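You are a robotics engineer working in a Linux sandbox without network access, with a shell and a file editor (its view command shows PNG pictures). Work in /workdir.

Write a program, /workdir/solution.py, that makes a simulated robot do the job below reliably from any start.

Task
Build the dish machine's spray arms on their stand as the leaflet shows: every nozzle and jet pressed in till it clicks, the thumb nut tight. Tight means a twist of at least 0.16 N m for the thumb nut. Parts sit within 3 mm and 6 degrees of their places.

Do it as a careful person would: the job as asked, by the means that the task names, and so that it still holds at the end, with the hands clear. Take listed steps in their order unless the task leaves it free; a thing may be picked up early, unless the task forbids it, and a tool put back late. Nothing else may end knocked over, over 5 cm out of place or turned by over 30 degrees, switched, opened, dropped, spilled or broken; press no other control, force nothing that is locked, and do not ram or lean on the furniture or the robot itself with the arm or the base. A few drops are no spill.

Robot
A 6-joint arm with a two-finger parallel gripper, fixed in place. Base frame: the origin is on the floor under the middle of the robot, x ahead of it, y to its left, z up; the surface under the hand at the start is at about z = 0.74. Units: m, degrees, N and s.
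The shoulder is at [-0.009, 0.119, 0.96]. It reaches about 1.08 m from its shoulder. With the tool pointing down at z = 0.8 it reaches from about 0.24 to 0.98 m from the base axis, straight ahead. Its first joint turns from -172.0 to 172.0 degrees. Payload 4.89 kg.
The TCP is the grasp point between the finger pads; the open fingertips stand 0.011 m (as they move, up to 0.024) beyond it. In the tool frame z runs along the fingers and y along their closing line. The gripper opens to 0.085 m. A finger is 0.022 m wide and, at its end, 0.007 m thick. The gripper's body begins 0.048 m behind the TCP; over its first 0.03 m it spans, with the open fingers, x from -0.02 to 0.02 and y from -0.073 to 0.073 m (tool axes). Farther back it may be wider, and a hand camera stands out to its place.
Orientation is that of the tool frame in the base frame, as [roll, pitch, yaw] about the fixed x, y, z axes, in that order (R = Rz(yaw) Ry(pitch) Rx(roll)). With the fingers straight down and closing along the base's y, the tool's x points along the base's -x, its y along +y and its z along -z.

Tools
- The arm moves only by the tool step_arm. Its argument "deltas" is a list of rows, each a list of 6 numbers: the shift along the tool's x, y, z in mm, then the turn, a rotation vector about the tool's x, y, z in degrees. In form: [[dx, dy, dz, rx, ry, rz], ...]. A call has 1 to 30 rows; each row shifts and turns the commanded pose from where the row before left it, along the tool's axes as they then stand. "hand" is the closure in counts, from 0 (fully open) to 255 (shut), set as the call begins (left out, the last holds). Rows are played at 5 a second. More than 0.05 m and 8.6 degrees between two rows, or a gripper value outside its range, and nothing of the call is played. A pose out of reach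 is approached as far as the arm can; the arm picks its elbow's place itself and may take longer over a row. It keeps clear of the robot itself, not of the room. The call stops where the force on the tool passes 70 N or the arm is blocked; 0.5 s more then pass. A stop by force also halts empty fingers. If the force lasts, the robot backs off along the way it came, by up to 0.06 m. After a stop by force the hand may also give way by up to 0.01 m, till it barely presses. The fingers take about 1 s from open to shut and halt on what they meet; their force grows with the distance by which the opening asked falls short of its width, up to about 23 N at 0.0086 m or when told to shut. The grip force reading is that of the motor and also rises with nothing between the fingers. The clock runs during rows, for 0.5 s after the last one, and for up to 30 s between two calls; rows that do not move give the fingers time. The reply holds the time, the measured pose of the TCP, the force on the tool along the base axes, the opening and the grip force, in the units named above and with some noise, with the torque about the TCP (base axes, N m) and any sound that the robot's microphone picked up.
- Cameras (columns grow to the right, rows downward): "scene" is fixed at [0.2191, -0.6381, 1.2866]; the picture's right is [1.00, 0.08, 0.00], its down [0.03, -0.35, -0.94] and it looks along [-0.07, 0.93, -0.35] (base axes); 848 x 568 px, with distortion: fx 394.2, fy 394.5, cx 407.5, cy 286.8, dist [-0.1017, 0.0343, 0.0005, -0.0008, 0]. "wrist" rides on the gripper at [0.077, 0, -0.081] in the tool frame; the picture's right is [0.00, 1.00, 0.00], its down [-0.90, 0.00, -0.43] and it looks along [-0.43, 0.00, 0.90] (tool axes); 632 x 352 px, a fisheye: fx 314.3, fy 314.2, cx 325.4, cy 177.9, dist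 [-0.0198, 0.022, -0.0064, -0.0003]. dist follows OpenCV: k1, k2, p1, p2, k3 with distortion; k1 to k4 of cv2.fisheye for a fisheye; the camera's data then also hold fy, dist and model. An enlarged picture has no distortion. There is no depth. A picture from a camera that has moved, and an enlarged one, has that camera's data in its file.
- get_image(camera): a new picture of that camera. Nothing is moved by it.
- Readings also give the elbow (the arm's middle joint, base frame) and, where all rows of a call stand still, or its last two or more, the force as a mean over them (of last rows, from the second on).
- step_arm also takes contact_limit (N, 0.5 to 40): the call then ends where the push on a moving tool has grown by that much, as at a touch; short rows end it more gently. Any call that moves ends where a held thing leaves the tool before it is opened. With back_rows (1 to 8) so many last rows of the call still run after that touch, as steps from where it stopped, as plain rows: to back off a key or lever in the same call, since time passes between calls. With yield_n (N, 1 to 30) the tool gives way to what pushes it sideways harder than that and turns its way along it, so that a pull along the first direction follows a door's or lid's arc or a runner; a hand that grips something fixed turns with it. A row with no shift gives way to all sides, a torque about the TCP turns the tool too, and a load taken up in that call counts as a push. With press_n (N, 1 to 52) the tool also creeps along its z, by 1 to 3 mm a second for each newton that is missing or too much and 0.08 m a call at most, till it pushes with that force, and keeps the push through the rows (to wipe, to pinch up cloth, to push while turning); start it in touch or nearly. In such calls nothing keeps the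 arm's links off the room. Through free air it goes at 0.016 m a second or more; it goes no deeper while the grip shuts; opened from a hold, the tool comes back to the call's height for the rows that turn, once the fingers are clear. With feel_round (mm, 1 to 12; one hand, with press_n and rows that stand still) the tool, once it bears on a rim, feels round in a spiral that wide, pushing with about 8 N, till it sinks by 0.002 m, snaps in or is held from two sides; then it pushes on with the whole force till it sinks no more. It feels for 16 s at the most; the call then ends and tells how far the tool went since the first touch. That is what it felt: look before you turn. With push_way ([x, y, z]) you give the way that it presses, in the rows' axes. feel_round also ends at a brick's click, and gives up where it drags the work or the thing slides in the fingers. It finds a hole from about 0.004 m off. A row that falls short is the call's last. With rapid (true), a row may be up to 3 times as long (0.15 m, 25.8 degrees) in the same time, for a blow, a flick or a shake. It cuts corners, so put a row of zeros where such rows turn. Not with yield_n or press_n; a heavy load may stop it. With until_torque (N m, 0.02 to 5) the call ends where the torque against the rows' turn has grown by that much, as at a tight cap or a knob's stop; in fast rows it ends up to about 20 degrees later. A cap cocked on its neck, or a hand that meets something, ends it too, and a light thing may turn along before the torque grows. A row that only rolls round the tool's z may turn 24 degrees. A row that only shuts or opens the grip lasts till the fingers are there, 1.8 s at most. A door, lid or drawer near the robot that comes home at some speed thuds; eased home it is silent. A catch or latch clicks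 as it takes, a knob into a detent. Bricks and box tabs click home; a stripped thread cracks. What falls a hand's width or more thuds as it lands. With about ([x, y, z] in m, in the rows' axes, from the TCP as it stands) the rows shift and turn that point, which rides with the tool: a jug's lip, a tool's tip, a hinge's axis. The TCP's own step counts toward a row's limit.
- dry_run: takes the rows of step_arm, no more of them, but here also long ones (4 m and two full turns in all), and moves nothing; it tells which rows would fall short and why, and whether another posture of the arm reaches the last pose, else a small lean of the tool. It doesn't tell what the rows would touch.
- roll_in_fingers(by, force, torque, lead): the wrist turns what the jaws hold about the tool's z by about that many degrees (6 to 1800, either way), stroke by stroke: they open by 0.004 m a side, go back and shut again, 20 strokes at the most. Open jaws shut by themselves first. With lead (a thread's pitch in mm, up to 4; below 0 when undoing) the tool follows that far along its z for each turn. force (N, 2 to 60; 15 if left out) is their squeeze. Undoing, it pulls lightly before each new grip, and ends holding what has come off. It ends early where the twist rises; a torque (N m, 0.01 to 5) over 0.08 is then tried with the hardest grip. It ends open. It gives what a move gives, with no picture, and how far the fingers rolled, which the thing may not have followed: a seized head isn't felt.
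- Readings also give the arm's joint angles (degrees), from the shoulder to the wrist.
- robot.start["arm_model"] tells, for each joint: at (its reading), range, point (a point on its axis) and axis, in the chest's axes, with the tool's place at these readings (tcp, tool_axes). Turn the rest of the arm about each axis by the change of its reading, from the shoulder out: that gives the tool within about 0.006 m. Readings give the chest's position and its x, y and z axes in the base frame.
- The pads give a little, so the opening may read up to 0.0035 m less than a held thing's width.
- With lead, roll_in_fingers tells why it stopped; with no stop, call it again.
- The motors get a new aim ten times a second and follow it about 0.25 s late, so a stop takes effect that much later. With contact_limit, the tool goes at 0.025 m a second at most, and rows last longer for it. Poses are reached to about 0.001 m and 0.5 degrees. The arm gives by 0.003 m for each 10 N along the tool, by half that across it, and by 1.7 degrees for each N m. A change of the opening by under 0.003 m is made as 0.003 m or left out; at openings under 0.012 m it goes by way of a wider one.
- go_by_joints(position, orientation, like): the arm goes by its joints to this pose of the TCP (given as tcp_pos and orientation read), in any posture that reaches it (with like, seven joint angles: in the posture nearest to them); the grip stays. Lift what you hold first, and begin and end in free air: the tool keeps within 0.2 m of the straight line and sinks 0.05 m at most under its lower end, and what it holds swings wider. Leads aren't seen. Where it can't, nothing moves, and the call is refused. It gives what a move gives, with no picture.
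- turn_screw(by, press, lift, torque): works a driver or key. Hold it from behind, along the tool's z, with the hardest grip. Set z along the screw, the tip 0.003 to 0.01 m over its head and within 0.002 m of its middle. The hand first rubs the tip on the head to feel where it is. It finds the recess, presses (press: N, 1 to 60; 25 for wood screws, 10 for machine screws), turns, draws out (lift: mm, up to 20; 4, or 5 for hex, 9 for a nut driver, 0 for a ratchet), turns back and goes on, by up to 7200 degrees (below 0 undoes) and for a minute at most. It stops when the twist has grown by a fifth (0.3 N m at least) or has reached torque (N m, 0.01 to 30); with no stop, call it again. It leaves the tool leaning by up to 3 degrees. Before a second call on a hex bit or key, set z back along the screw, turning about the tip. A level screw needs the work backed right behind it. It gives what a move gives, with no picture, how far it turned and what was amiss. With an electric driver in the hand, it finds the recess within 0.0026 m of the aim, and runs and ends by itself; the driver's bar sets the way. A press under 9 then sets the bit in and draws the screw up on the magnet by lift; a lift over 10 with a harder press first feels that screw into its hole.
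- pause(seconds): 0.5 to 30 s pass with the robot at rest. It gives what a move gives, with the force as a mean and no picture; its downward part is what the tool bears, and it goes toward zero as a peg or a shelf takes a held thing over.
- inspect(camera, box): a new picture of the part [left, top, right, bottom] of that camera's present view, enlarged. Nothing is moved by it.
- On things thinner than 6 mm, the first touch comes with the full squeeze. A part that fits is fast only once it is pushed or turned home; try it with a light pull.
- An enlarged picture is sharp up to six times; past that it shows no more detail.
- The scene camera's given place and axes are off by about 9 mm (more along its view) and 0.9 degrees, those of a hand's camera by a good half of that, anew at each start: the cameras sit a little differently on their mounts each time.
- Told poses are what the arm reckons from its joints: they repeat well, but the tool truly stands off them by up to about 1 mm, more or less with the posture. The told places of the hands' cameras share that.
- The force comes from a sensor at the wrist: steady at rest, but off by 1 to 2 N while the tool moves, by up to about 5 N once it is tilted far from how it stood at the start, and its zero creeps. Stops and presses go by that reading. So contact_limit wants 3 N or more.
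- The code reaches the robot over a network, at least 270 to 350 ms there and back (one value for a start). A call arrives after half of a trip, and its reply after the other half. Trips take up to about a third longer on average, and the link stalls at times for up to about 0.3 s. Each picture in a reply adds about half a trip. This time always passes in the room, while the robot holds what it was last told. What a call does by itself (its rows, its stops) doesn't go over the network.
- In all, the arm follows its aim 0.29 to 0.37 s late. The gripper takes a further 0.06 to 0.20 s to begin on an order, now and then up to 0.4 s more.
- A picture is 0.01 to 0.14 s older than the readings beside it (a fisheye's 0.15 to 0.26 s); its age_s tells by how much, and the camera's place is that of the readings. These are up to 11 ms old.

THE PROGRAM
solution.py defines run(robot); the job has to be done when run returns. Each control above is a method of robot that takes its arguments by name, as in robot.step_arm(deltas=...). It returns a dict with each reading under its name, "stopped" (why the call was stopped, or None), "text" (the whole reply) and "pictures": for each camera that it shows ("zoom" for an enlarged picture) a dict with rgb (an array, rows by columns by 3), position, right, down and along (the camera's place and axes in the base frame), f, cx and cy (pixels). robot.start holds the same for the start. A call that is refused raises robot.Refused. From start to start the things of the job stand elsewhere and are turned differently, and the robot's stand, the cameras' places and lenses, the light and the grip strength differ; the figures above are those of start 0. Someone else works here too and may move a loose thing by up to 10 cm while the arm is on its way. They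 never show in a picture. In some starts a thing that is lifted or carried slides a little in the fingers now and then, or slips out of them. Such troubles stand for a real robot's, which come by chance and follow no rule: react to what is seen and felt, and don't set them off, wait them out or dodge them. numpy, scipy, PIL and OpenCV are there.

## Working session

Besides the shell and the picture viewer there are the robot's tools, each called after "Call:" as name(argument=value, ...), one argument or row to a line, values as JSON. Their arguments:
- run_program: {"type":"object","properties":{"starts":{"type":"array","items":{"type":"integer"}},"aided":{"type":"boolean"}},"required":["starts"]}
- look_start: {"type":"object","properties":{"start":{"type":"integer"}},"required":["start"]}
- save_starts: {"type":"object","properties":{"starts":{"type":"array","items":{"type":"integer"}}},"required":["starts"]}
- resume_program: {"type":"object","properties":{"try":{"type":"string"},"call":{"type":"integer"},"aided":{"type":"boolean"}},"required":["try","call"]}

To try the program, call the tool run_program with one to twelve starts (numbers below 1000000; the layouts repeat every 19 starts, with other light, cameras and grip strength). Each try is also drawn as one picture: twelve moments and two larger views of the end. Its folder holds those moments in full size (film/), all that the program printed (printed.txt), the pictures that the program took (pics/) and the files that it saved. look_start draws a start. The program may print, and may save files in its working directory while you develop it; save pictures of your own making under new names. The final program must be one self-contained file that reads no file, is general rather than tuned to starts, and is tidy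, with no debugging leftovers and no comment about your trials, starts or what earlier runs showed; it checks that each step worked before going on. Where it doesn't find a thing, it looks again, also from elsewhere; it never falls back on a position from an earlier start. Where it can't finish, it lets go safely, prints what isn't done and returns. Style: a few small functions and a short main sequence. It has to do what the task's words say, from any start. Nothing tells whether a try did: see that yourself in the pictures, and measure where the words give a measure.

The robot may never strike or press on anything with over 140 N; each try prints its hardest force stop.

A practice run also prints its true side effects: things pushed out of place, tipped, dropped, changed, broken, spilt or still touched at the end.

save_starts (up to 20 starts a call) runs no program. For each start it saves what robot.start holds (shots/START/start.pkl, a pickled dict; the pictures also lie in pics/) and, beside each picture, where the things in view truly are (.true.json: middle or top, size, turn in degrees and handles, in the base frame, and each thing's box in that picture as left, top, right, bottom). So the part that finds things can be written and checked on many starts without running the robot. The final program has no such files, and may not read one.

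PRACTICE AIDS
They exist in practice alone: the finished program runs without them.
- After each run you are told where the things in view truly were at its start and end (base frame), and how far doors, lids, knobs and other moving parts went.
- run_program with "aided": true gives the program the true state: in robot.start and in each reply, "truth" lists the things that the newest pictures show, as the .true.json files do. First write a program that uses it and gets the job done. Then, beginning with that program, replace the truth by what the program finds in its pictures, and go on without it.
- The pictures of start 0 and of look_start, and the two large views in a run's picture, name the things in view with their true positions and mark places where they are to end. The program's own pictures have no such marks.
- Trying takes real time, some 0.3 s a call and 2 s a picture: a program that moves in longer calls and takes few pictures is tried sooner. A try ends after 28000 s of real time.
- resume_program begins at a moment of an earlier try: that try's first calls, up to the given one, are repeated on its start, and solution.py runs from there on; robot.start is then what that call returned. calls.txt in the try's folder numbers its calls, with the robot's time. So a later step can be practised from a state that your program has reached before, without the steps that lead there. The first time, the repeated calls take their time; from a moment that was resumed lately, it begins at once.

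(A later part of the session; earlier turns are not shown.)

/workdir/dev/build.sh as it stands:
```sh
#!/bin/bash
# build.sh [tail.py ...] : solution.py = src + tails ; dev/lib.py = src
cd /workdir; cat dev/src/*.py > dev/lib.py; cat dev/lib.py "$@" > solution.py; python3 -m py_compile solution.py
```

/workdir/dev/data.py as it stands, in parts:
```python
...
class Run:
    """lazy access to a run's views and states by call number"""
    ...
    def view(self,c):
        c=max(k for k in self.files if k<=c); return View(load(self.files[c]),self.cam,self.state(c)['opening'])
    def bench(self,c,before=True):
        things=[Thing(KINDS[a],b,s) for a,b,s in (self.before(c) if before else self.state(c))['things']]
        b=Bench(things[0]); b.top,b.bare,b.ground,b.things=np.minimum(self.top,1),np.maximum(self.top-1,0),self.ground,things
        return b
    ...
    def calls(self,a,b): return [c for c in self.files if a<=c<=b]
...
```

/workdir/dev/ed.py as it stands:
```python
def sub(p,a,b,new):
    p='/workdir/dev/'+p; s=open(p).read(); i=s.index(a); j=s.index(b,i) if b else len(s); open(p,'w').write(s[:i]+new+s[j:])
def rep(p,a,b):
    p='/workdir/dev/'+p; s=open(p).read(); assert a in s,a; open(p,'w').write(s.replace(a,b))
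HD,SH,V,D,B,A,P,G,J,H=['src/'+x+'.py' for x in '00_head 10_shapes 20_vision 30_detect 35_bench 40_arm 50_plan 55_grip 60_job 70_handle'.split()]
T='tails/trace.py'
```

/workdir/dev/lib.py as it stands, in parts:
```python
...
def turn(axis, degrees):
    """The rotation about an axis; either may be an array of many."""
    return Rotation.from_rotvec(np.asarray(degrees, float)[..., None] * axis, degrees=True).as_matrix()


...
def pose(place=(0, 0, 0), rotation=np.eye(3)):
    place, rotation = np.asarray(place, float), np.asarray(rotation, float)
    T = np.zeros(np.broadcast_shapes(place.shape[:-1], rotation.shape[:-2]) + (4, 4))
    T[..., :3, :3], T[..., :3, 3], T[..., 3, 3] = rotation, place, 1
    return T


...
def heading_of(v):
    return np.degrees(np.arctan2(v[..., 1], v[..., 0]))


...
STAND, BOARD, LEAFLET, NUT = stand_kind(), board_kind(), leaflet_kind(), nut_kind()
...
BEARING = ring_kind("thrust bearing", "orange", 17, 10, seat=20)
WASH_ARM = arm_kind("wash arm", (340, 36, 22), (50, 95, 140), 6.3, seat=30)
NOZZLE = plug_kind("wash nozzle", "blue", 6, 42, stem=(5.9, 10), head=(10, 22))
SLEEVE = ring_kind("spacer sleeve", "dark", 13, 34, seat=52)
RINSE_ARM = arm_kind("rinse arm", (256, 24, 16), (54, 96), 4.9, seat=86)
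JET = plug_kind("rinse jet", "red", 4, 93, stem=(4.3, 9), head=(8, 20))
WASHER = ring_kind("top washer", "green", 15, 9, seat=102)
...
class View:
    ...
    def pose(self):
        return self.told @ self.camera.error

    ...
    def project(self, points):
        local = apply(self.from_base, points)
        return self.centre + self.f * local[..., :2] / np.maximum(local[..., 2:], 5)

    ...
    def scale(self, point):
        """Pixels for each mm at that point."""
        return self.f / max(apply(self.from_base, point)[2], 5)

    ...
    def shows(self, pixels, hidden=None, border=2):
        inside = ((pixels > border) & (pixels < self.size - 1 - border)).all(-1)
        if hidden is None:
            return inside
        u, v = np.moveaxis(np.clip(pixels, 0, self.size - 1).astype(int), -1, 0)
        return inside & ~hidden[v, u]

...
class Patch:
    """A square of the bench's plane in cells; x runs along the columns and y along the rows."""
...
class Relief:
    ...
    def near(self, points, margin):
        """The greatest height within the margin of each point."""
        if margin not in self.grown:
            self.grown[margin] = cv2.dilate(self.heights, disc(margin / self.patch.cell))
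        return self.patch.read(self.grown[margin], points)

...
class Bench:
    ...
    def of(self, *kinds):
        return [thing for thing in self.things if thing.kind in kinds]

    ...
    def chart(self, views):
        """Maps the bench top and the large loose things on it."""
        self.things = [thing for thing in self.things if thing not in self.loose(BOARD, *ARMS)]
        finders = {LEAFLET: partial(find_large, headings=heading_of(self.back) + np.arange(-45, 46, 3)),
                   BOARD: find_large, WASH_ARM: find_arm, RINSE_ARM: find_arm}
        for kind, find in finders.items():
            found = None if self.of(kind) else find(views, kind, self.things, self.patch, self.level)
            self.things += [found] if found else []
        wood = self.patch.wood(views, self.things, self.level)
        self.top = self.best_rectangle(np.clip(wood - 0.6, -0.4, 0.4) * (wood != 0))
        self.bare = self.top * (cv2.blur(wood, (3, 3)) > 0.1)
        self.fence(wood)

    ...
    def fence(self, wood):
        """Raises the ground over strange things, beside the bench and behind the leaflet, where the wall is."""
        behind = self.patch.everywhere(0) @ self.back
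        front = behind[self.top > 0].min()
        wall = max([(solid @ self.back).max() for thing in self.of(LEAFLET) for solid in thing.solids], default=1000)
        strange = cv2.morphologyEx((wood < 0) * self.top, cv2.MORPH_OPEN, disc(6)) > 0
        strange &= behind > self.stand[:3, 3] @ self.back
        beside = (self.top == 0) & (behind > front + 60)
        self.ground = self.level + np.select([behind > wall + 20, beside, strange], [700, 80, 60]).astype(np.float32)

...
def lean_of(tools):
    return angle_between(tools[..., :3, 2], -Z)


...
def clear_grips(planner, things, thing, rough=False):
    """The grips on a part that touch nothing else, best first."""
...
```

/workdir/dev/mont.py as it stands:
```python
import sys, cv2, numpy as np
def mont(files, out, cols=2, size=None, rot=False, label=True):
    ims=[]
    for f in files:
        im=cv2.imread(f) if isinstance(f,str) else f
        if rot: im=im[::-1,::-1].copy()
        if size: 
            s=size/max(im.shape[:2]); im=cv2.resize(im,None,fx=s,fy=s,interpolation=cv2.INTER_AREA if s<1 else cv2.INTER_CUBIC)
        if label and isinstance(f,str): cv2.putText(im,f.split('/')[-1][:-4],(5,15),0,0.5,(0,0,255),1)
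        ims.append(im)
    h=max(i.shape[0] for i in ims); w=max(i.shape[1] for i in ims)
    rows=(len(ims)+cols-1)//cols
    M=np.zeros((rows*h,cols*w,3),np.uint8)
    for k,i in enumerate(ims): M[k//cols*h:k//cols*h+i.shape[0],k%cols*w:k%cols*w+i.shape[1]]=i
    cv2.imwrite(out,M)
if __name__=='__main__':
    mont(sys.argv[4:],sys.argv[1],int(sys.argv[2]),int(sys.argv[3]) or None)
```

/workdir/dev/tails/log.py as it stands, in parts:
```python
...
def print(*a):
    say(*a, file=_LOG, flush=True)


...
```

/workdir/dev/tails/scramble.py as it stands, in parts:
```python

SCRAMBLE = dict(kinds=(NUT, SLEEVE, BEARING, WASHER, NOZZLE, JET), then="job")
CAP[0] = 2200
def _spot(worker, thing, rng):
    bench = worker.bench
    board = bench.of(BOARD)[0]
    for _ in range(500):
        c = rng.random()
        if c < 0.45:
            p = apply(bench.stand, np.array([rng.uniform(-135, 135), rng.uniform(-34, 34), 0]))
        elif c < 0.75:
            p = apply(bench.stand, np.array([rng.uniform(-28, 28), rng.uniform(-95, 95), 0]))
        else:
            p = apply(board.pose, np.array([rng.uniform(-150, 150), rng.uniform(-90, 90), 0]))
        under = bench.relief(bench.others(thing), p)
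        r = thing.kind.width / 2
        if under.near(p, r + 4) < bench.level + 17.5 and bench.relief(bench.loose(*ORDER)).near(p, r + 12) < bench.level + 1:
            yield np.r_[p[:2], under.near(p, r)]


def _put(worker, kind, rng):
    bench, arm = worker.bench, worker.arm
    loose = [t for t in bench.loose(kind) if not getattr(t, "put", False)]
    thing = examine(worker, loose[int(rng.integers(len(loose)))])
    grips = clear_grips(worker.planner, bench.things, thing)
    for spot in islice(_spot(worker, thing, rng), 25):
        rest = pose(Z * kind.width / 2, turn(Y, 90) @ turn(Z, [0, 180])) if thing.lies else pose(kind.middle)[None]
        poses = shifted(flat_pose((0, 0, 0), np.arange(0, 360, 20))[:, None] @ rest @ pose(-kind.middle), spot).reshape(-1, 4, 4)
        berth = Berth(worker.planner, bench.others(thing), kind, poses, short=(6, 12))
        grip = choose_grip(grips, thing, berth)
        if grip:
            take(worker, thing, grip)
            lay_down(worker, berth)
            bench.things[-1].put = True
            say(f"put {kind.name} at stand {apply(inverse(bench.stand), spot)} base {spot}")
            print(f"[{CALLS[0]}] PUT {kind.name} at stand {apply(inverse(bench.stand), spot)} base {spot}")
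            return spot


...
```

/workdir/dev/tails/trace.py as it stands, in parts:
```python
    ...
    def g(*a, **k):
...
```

```bash
cd /workdir && sed -n '/SCRAMBLED/,+14p' runs/036_start3/trace.txt | cut -c1-200; sed -n 168,190p runs/036_start3/trace.txt | cut -c1-200; echo; sed -n '/SCRAMBLED/,+8p' runs/036_start5/trace.txt | cut -c1-200;  sed -n 160,215p runs/036_start5/trace.txt | cut -c1-200; sed -n 296,312p runs/036_start5/trace.txt | cut -c1-200
```

```text
[144] SCRAMBLED
[161] sweep 
[195] sweep 
[292] search -> spacer sleeve [] lacking 1
[292] survey -> stand [439.4 297.2 740.8] cam [  3.1   4.5 -10.1] [-0.3  0.1 -0.2] counts [1, 1, 1, 1, 6, 0, 1, 4, 1, 1] cpu 134
[296] examine -> top washer [477.  229.  751.3] tilt 1 q0.87
[296] set_aside top washer
[296] take lean 31T cost 1.0 room 10 cover 6.5
[298] measure_again -> top washer [477.3 229.2 752.9] tilt 2 q0.87
[304] measure_in_hand -> mid [-8.9  0.7 19.7] slant 30.2 skew -0.6 q1.00 w29.9
[308] lay_down -> [447.4 473.2 745.3]
[312] examine -> thumb nut [660.4 128.7 759.8] tilt 15 q0.90
[312] set_aside thumb nut
[312] take lean 15U cost 0.1 room 10 cover 13.5
[314] measure_again -> thumb nut [660.3 129.  760.2] tilt 15 q0.90
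[617] work_in -> True lean 67T off [-0.   0.2  2.8] enough 6.2 F [-5.3  0.6 -1.4]
[621] height_over_seat -> wash nozzle 6.0
[624]   push 20 {} moved [ 0.  -0.1 -0.4] z 832.5 F [-4.4 -0.2 19.7] 
[625] press_home -> ['snap']
[625] install -> DONE wash nozzle t 1614 cpu 238
[633] sweep 
[736] search -> spacer sleeve [] lacking 1
Setback: no loose spacer sleeve was found.
[741] height_over_seat -> spacer sleeve None
[755] sweep 
[855] search -> spacer sleeve [] lacking 1
Setback: no loose spacer sleeve was found.
[860] height_over_seat -> spacer sleeve None
Setback: the spacer sleeve is no longer there.
[893] height_over_seat -> spacer sleeve None
[893] sweep 
[917] sweep 
[933] search -> spacer sleeve [] lacking 1
[943] sweep 
[1041] search -> spacer sleeve [] lacking 1
Setback: no loose spacer sleeve was found.
Stopped, as the spacer sleeve could not be fitted. Not done: spacer sleeve, rinse arm, rinse jet, top washer, thumb nut.

[156] SCRAMBLED
[173] sweep 
[217] sweep 
[318] search -> thumb nut [] lacking 1
[318] survey -> stand [614.5 262.1 741. ] cam [ 3.3  5.  -1.2] [ 0.5 -0.5  0.5] counts [1, 1, 1, 1, 6, 1, 1, 4, 1, 0] cpu 172
[322] examine -> wash nozzle [621.6 290.9 759.9] tilt 89 q0.96
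[322] set_aside wash nozzle
[322] take lean 23T cost 13.0 room 13 ROUGH cover 12.0
[324] measure_again -> wash nozzle [621.6 290.8 760.3] tilt 90 q0.96
[602] measure_again -> spacer sleeve [937.1 -16.  754.9] tilt 90 q0.63
[608] measure_in_hand -> mid [ 1.3  0.3 16.5] slant 52.6 skew -0.4 q0.95 w25.9
[612] lay_down -> [598.5  78.1 754. ]
[616] examine -> spacer sleeve [597.8  81.5 753.8] tilt 89 q0.91
[616] take lean 53T cost 5.0 room 10 cover 22.0
[618] measure_again -> spacer sleeve [598.6  81.5 752.7] tilt 92 q0.91
[625] measure_in_hand -> mid [-2.5  0.1 20.9] slant 135.0 skew 0.0 q0.95 w25.3
[627] measure_in_hand -> mid [-2.5  0.1 21. ] slant 135.0 skew 0.1 q0.93 w25.3
[630] sink -> left 54.0 at [619.1 246.6] track [0.2 0.5]
[633] sink -> left 54.2 at [618.5 245.9] track [-0.2  0.3]
[636] sink -> left 53.9 at [619.  245.8] track [-0.7  0.2]
[639] sink -> left 54.5 at [620.1 246.2] track [-0.1  0.1]
[642] sink -> left 54.5 at [618.7 246.1] track [ 0.8 -0.7]
[646] sink -> left 53.4 at [618.7 247.3] track [0.8 0.2]
[649] sink -> left 54.1 at [618.6 245.8] track [-0.8  1. ]
[652] sink -> left 54.2 at [619.1 245.8] track [-0.3  1. ]
[656] sink -> left 53.2 at [618.9 246.7] track [-0.8  1.9]
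[659] sink -> left 54.2 at [619.3 245.8] track [-0.4  1. ]
[663] sink -> left 53.3 at [618.9 246.7] track [-0.   2.1]
[666] sink -> left 54.3 at [618.9 245.6] track [-0.  1.]
[667] work_in -> False lean 45U off [-0.5 -0.8 57.4] enough 5.0 F [-0.6  3.6  0.2]
[670] measure_in_hand -> mid [-2.5  0.1 21.2] slant 135.0 skew 0.2 q0.92 w25.3
[680] sink -> left 37.8 at [618.5 248.6] track [-0.4  2.7]
[684] sink -> left 37.2 at [618.5 248.8] track [-0.4  2.9]
[687] sink -> left 38.5 at [618.6 248.2] track [-0.3  2.3]
[690] sink -> left 38.5 at [618.3 248.7] track [-0.6  2.8]
[694] sink -> left 39.0 at [618.4 248.4] track [-0.5  2.5]
[701] sink -> left 37.0 at [618.4 248.9] track [-0.5  3. ]
[704] sink -> left 38.4 at [618.4 248.2] track [-0.5  2.3]
[708] sink -> left 38.8 at [618.5 248.4] track [-0.4  2.5]
[711] sink -> left 38.1 at [618.2 248.7] track [-0.7  2.8]
[715] sink -> left 37.7 at [618.4 248.7] track [-0.5  2.8]
[718] sink -> left 39.3 at [618.6 248.3] track [-0.3  2.4]
[721] sink -> left 38.9 at [618.5 248.6] track [-0.4  2.7]
[722] work_in -> False lean 45U off [-0.4  2.  43.3] enough 5.0 F [-3.6 12.8  1.7]
[725] measure_in_hand -> mid [-2.6  0.1 21.2] slant 135.0 skew 0.3 q0.93 w25.3
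[728] sink -> left 54.2 at [619.4 246.6] track [0.5 0.8]
[731] sink -> left 54.0 at [618.7 246.1] track [0.1 0.5]
[734] sink -> left 54.1 at [618.7 246. ] track [-0.4  0.9]
[737] sink -> left 54.3 at [618.9 245.7] track [-0.5  0.6]
[741] sink -> left 53.7 at [619.3 246.5] track [-0.6  1.2]
[744] sink -> left 54.4 at [619.8 246.1] track [-0.1  0.8]
[747] sink -> left 54.2 at [618.6 245.9] track [0.5 1.1]
[751] sink -> left 53.5 at [618.8 246.5] track [-0.8  1.7]
[754] sink -> left 53.9 at [619.4 245.9] track [-0.2  1.1]
[758] sink -> left 53.3 at [618.7 246.4] track [-0.2  1.8]
[761] sink -> left 54.4 at [618.8 245.8] track [-0.1  1.2]
[765] sink -> left 53.5 at [618.9 246.1] track [-0.2  1.5]
[766] work_in -> False lean 45U off [ 0.2 -0.3 56. ] enough 5.0 F [-2.8  3.6  0.5]
Setback: the spacer sleeve would not go in.
[773] height_over_seat -> spacer sleeve -0.3
[773] install -> DONE spacer sleeve t 1990 cpu 302
[779] examine -> rinse arm [306.5 493.7 749. ] tilt 0 q0.88
[779] take lean 30T cost 1.2 room 10 cover 13.5
[781] measure_again -> rinse arm [306.7 493.5 749. ] tilt 0 q0.88
[786] measure_in_hand -> mid [ 9.6  0.2 26.9] slant 29.9 skew 0.2 q0.68 w24.0
[978] sink -> left 2.2 at [612.5 260.2] track [ 0.2 -0.2]
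[978] work_in -> True lean 30T off [ 0.2 -0.2  2.2] enough 5.0 F [-0.6  0.   4.9]
[982] height_over_seat -> top washer 0.6
[982] install -> DONE top washer t 2542 cpu 375
[992] sweep 
[1071] search -> thumb nut [] lacking 1
Setback: no loose thumb nut was found.
[1076] height_over_seat -> thumb nut None
[1084] sweep 
[1163] search -> thumb nut [] lacking 1
Setback: no loose thumb nut was found.
[1168] height_over_seat -> thumb nut None
[1178] sweep 
[1257] search -> thumb nut [] lacking 1
Setback: no loose thumb nut was found.
Stopped, as the thumb nut could not be fitted. Not done: thumb nut.
```

```bash
cd /workdir/dev && python3 - <<'EOF'
from ed import *
sub(B,'        finders = {LEAFLET','        wood = self.patch.wood','''        finders = {LEAFLET: partial(find_large, headings=heading_of(self.back) + np.arange(-45, 46, 3)),
                   BOARD: find_large, WASH_ARM: find_arm, RINSE_ARM: find_arm}
        for kind, find in finders.items():
            patch = Patch(self.stand[:3, 3], 480, 4) if kind is LEAFLET else self.patch
            found = None if self.of(kind) else find(views, kind, self.things, patch, self.level)
            self.things += [found] if found else []
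''')
rep(B,'''        self.ground = self.level + np.select([behind > wall + 20, beside, strange], [700, 80, 60]).astype(np.float32)''',
'''        heights = [700, 80, 60 if self.of(LEAFLET) else LEAFLET.height]
        self.ground = self.level + np.select([behind > wall + 20, beside, strange], heights).astype(np.float32)''')
EOF
./build.sh; cat > v_scr.py <<'EOF'
from data import *
ims=[]
for run,a,b,P in (('036_start3',160,292,(360,358,759)),('036_start5',172,318,(986,65,754))):
    r=Run(run); P=np.array(P,float); got=[]
    for c in r.calls(a,b):
        v=r.view(c); px=v.project(P)
        if v.shows(px,v.hand,10): got.append((v.scale(P),c,px,v))
    print(run,[(round(s,1),c) for s,c,_,_ in got])
    for s,c,px,v in sorted(got,key=lambda g:-g[0])[:10]:
        h=int(45*s); im=cv2.getRectSubPix(v.rgb[...,::-1].copy(),(2*h,2*h),tuple(map(float,px))); im=cv2.resize(im,(360,360),interpolation=cv2.INTER_CUBIC)
        cv2.putText(im,f'{c} {s:.1f}',(5,25),0,0.8,(0,0,255),2); ims.append(im)
    ims+=[np.zeros((360,360,3),np.uint8)]*(-len(ims)%5)
mont(ims,'/workdir/v/scr.png',5,360)
EOF
python3 v_scr.py
```

```text
036_start3 [(np.float64(1.2), 170), (np.float64(1.1), 173), (np.float64(1.2), 204), (np.float64(1.1), 207), (np.float64(1.7), 215), (np.float64(2.6), 217), (np.float64(1.9), 225)]
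036_start5 [(np.float64(1.0), 180), (np.float64(1.9), 199), (np.float64(1.4), 205), (np.float64(1.2), 207), (np.float64(1.0), 224), (np.float64(1.0), 227), (np.float64(1.7), 238), (np.float64(2.3), 240), (np.float64(1.9), 248), (np.float64(2.3), 250), (np.float64(1.5), 256), (np.float64(2.8), 270)]
```

View /workdir/v/scr.png

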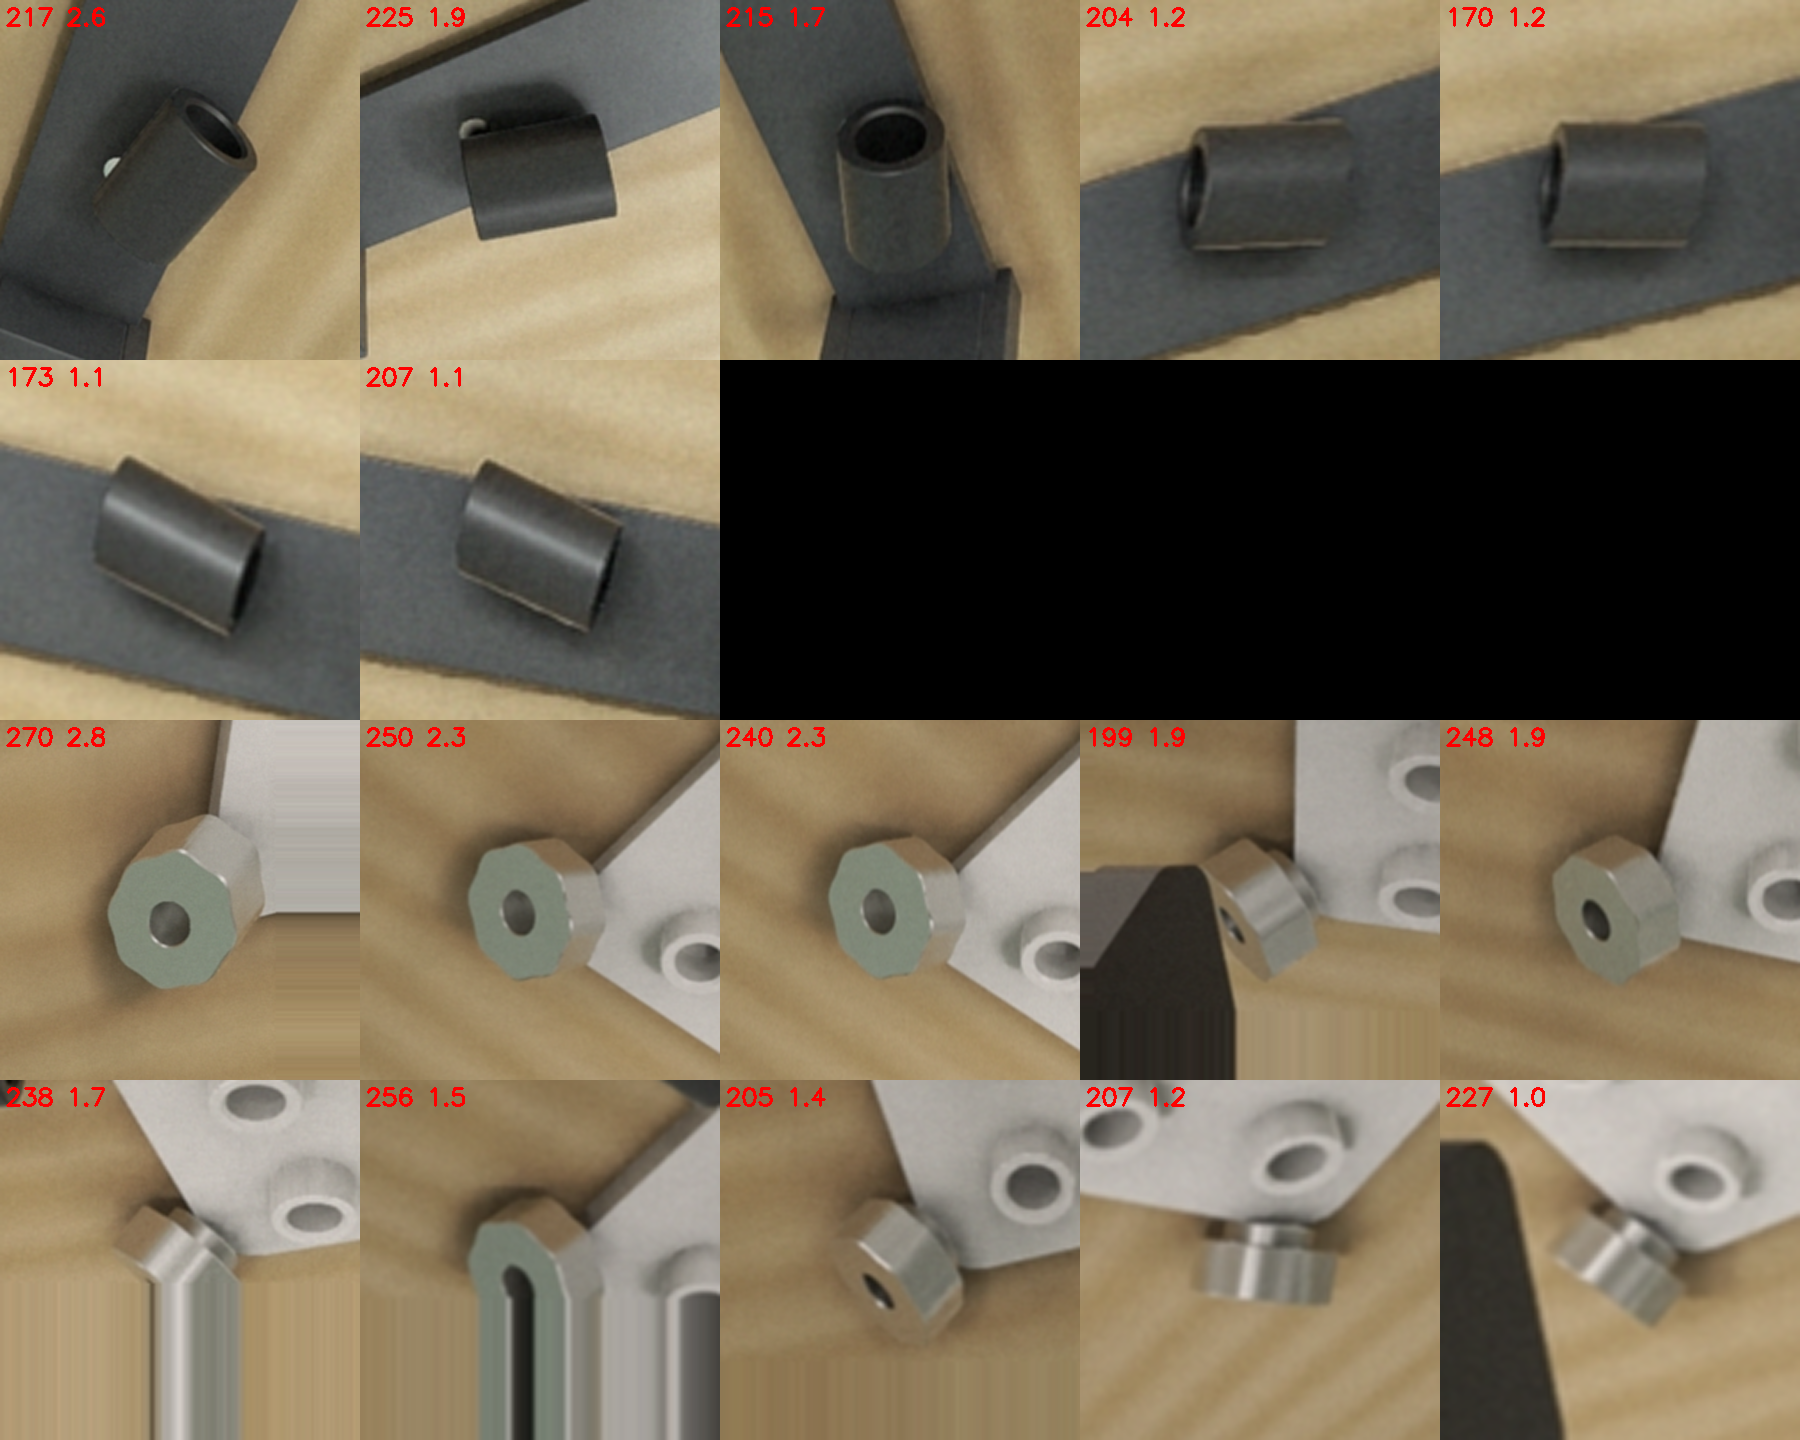

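```bash
cd /workdir/dev && cat t_scr.py scr.py | head -90; nproc
```

```text
import sys,time; sys.path.insert(0,'/workdir/dev')
from scr import *
def one(case):
    r,k,p,far,near=case; out=[]; false=0; t0=time.process_time()
    for c in far+near:
        v=r.view(c)
        if not v.shows(v.project(p+20*Z),v.hand,20): continue
        b=r.bench(near[0]); true=b.of(k)[-1]; b.things=[t for t in b.things if t.kind is not k]
        b.discover(v,k); f=b.of(k)
        good=[t for t in f if np.linalg.norm((t.middle-true.middle)[:2])<28]
        false+=len(f)-len(good)
        out.append(('|' if c==near[0] else '')+('%.0f/%.0f/%.0f'%(good[0].quality*100,good[0].middle[2]-b.level,angle_between(good[0].axis,Z)) if good else '-'))
    return f'{r.folder[-3:]} {k.name} {" ".join(out)} false {false} cpu {time.process_time()-t0:.0f}'
C=list(cases(*sys.argv[1:]))
def idx(i): return one(C[i])
from multiprocessing import Pool
with Pool(2) as p:
    for s in p.imap(idx,range(len(C))): print(s,flush=True)
import sys,time; sys.path.insert(0,'/workdir/dev')
from data import *
def cases(run='033'):
    for f in sorted(glob.glob(f'/workdir/runs/{run}_start*')):
        r=Run(f.split('/')[-1]); L=open(f+'/trace.txt').read()
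        puts=re.findall(r'PUT ([a-z ]+) at',L); looks=[(int(c),np.array(p.split(),float)) for c,p in re.findall(r'\[(\d+)\] LOOKS \[(.*?)\]',L)]
        s=int(re.search(r'\[(\d+)\] SCRAMBLED',L).group(1)); far=r.calls(s,looks[0][0])
        for i,(k,(c,p)) in enumerate(zip(puts,looks)):
            yield r,KINDS[k],p,far,r.calls(c+1,looks[i+1][0] if i+1<len(looks) else 9999)
def crop(v,p,half=55):
    h=int(half*v.scale(p)); return cv2.getRectSubPix(v.rgb[...,::-1].copy(),(2*h,2*h),tuple(map(float,v.project(p))))
if __name__=='__main__':
    ims=[]
    for r,k,p,far,near in cases():
        if k is SLEEVE and r.folder[-1] in '472' or k is NUT and r.folder[-1] in '07':
            ims+=[crop(r.view(c),p+15*Z) for c in ([far[1],far[3]]+near[:6])]
    mont(ims,'v/scr.png',8,220)
2
```

```bash
cd /workdir/dev && (timeout 560 python3 t_scr.py > /tmp/scr_base.txt; cat /tmp/scr_base.txt); python3 - <<'EOF'
from ed import *
S='tails/scramble.py'
rep(S,'''SCRAMBLE = dict(kinds=(NUT, SLEEVE, BEARING, WASHER, NOZZLE, JET), then="job")''','''SCRAMBLE = dict(kinds=(NUT, SLEEVE), then="looks", tip=True)''')
rep(S,'''        rest = pose(Z * kind.width / 2, turn(Y, 90) @ turn(Z, [0, 180])) if thing.lies else pose(kind.middle)[None]
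''','''        lies = thing.lies or (SCRAMBLE["tip"] and (kind is SLEEVE or (kind is NUT and on_side)))
        rest = pose(Z * kind.width / 2, turn(Y, 90) @ turn(Z, np.arange(0, 360, 45))) if lies else pose(kind.middle)[None]
''')
rep(S,'''    grips = clear_grips(worker.planner, bench.things, thing)
''','''    grips = clear_grips(worker.planner, bench.things, thing)
    on_side = rng.random() < 0.3
    grips = [g for g in grips if not (SCRAMBLE["tip"] and (kind is SLEEVE or on_side) and not thing.lies) or lean_of(g.tool) > 40]
''')
rep(S,'''        r = thing.kind.width / 2
''','''        r = thing.kind.width / 2
        if SCRAMBLE["tip"] and thing.kind is NUT and not (under.near(p, 0) < bench.level + 1 < under.near(p, 6)):
            continue
        if SCRAMBLE["tip"] and thing.kind is SLEEVE and not (c < 0.75 and under.near(p, 0) > bench.level + 3):
            continue
''')
rep(S,'range(500)','range(3000)')
rep(S,'under.near(p, r)]','under.near(p, 9 if thing.kind is NUT else r)]')
EOF
./build.sh dev/tails/log.py dev/tails/trace.py dev/tails/scramble.py
```

```text
rt0 thumb nut 71/15/1 72/15/1 86/9/2 76/15/0 79/15/1 68/15/1 76/15/1 86/15/1 76/15/0 79/15/0 |75/15/0 73/15/1 92/15/1 97/15/1 100/15/1 89/15/1 91/15/1 89/15/1 false 0 cpu 12
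rt0 spacer sleeve 80/21/95 63/25/6 83/21/101 87/21/88 72/21/96 86/21/86 |73/25/1 80/25/0 78/25/0 57/25/1 72/25/0 - 77/25/1 80/25/1 false 0 cpu 8
rt1 thumb nut 85/15/1 89/15/1 81/15/1 82/15/0 72/15/2 84/15/1 85/15/2 80/15/0 84/15/0 |82/15/0 81/15/1 100/15/1 97/15/1 100/15/0 94/15/1 98/15/1 96/15/0 false 1 cpu 10
rt1 spacer sleeve 81/21/101 83/21/97 78/21/93 |62/25/1 76/25/0 62/25/1 69/25/0 72/25/0 88/25/0 75/25/1 56/25/1 false 1 cpu 8
t10 thumb nut 89/15/2 84/15/2 92/15/2 87/15/1 88/15/2 91/15/1 90/15/1 92/15/2 90/15/1 95/15/1 |91/15/0 94/15/3 97/15/3 96/15/3 100/15/4 98/16/1 98/15/4 98/15/3 false 0 cpu 9
t12 thumb nut 91/15/0 96/15/0 92/15/1 92/15/0 - 81/15/0 92/15/1 84/15/1 90/15/1 |91/15/0 91/15/1 100/15/1 98/15/0 99/15/1 100/15/1 95/15/1 89/15/0 false 0 cpu 9
t12 spacer sleeve 89/17/15 85/17/13 - 81/17/12 87/17/15 88/17/14 - - 55/17/12 |68/17/8 - 57/17/7 72/17/14 - 75/17/7 66/17/18 80/18/14 false 0 cpu 6
rt4 thumb nut 98/15/1 98/15/1 96/15/1 96/15/0 - 92/15/0 97/15/1 91/15/0 |96/15/0 92/15/1 99/15/0 98/15/0 100/15/0 96/15/1 100/15/0 99/15/0 false 0 cpu 10
rt4 spacer sleeve 80/23/4 80/23/3 55/23/10 79/23/3 86/23/1 76/23/3 76/23/4 55/23/20 82/23/2 |87/23/3 79/23/1 78/23/1 80/23/2 63/23/5 88/23/3 77/23/1 74/23/3 false 0 cpu 6
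rt5 thumb nut 81/17/1 |78/17/1 86/17/1 88/17/0 91/17/0 90/17/1 75/17/1 85/17/1 82/17/1 false 1 cpu 12
rt5 spacer sleeve 81/13/94 |91/13/92 95/13/92 89/13/88 49/13/104 79/13/89 97/13/92 98/13/87 96/13/90 false 1 cpu 3
rt6 thumb nut 100/15/0 97/15/1 98/15/1 94/15/0 - 93/15/1 99/15/1 88/15/0 91/15/0 |96/15/1 98/15/1 95/15/1 90/15/1 99/15/1 87/15/0 98/15/1 93/15/0 false 0 cpu 9
rt6 spacer sleeve 84/25/3 86/25/3 94/21/97 92/21/96 78/25/2 88/25/2 |69/25/0 81/25/2 84/25/2 75/25/1 73/25/1 91/25/5 76/25/2 75/25/1 false 1 cpu 8
rt7 thumb nut 85/15/1 73/15/0 75/15/3 87/15/1 74/15/2 85/15/1 83/15/1 80/15/2 64/15/1 |80/15/1 85/15/4 78/15/3 81/16/8 87/16/8 91/15/2 95/15/5 87/15/8 false 0 cpu 8
rt7 spacer sleeve 80/23/4 84/23/1 70/23/2 85/23/1 89/23/1 79/23/1 62/23/3 82/23/1 53/23/22 |77/23/1 73/23/1 76/23/2 81/24/0 84/23/2 83/24/3 66/23/1 60/23/1 false 0 cpu 7
```

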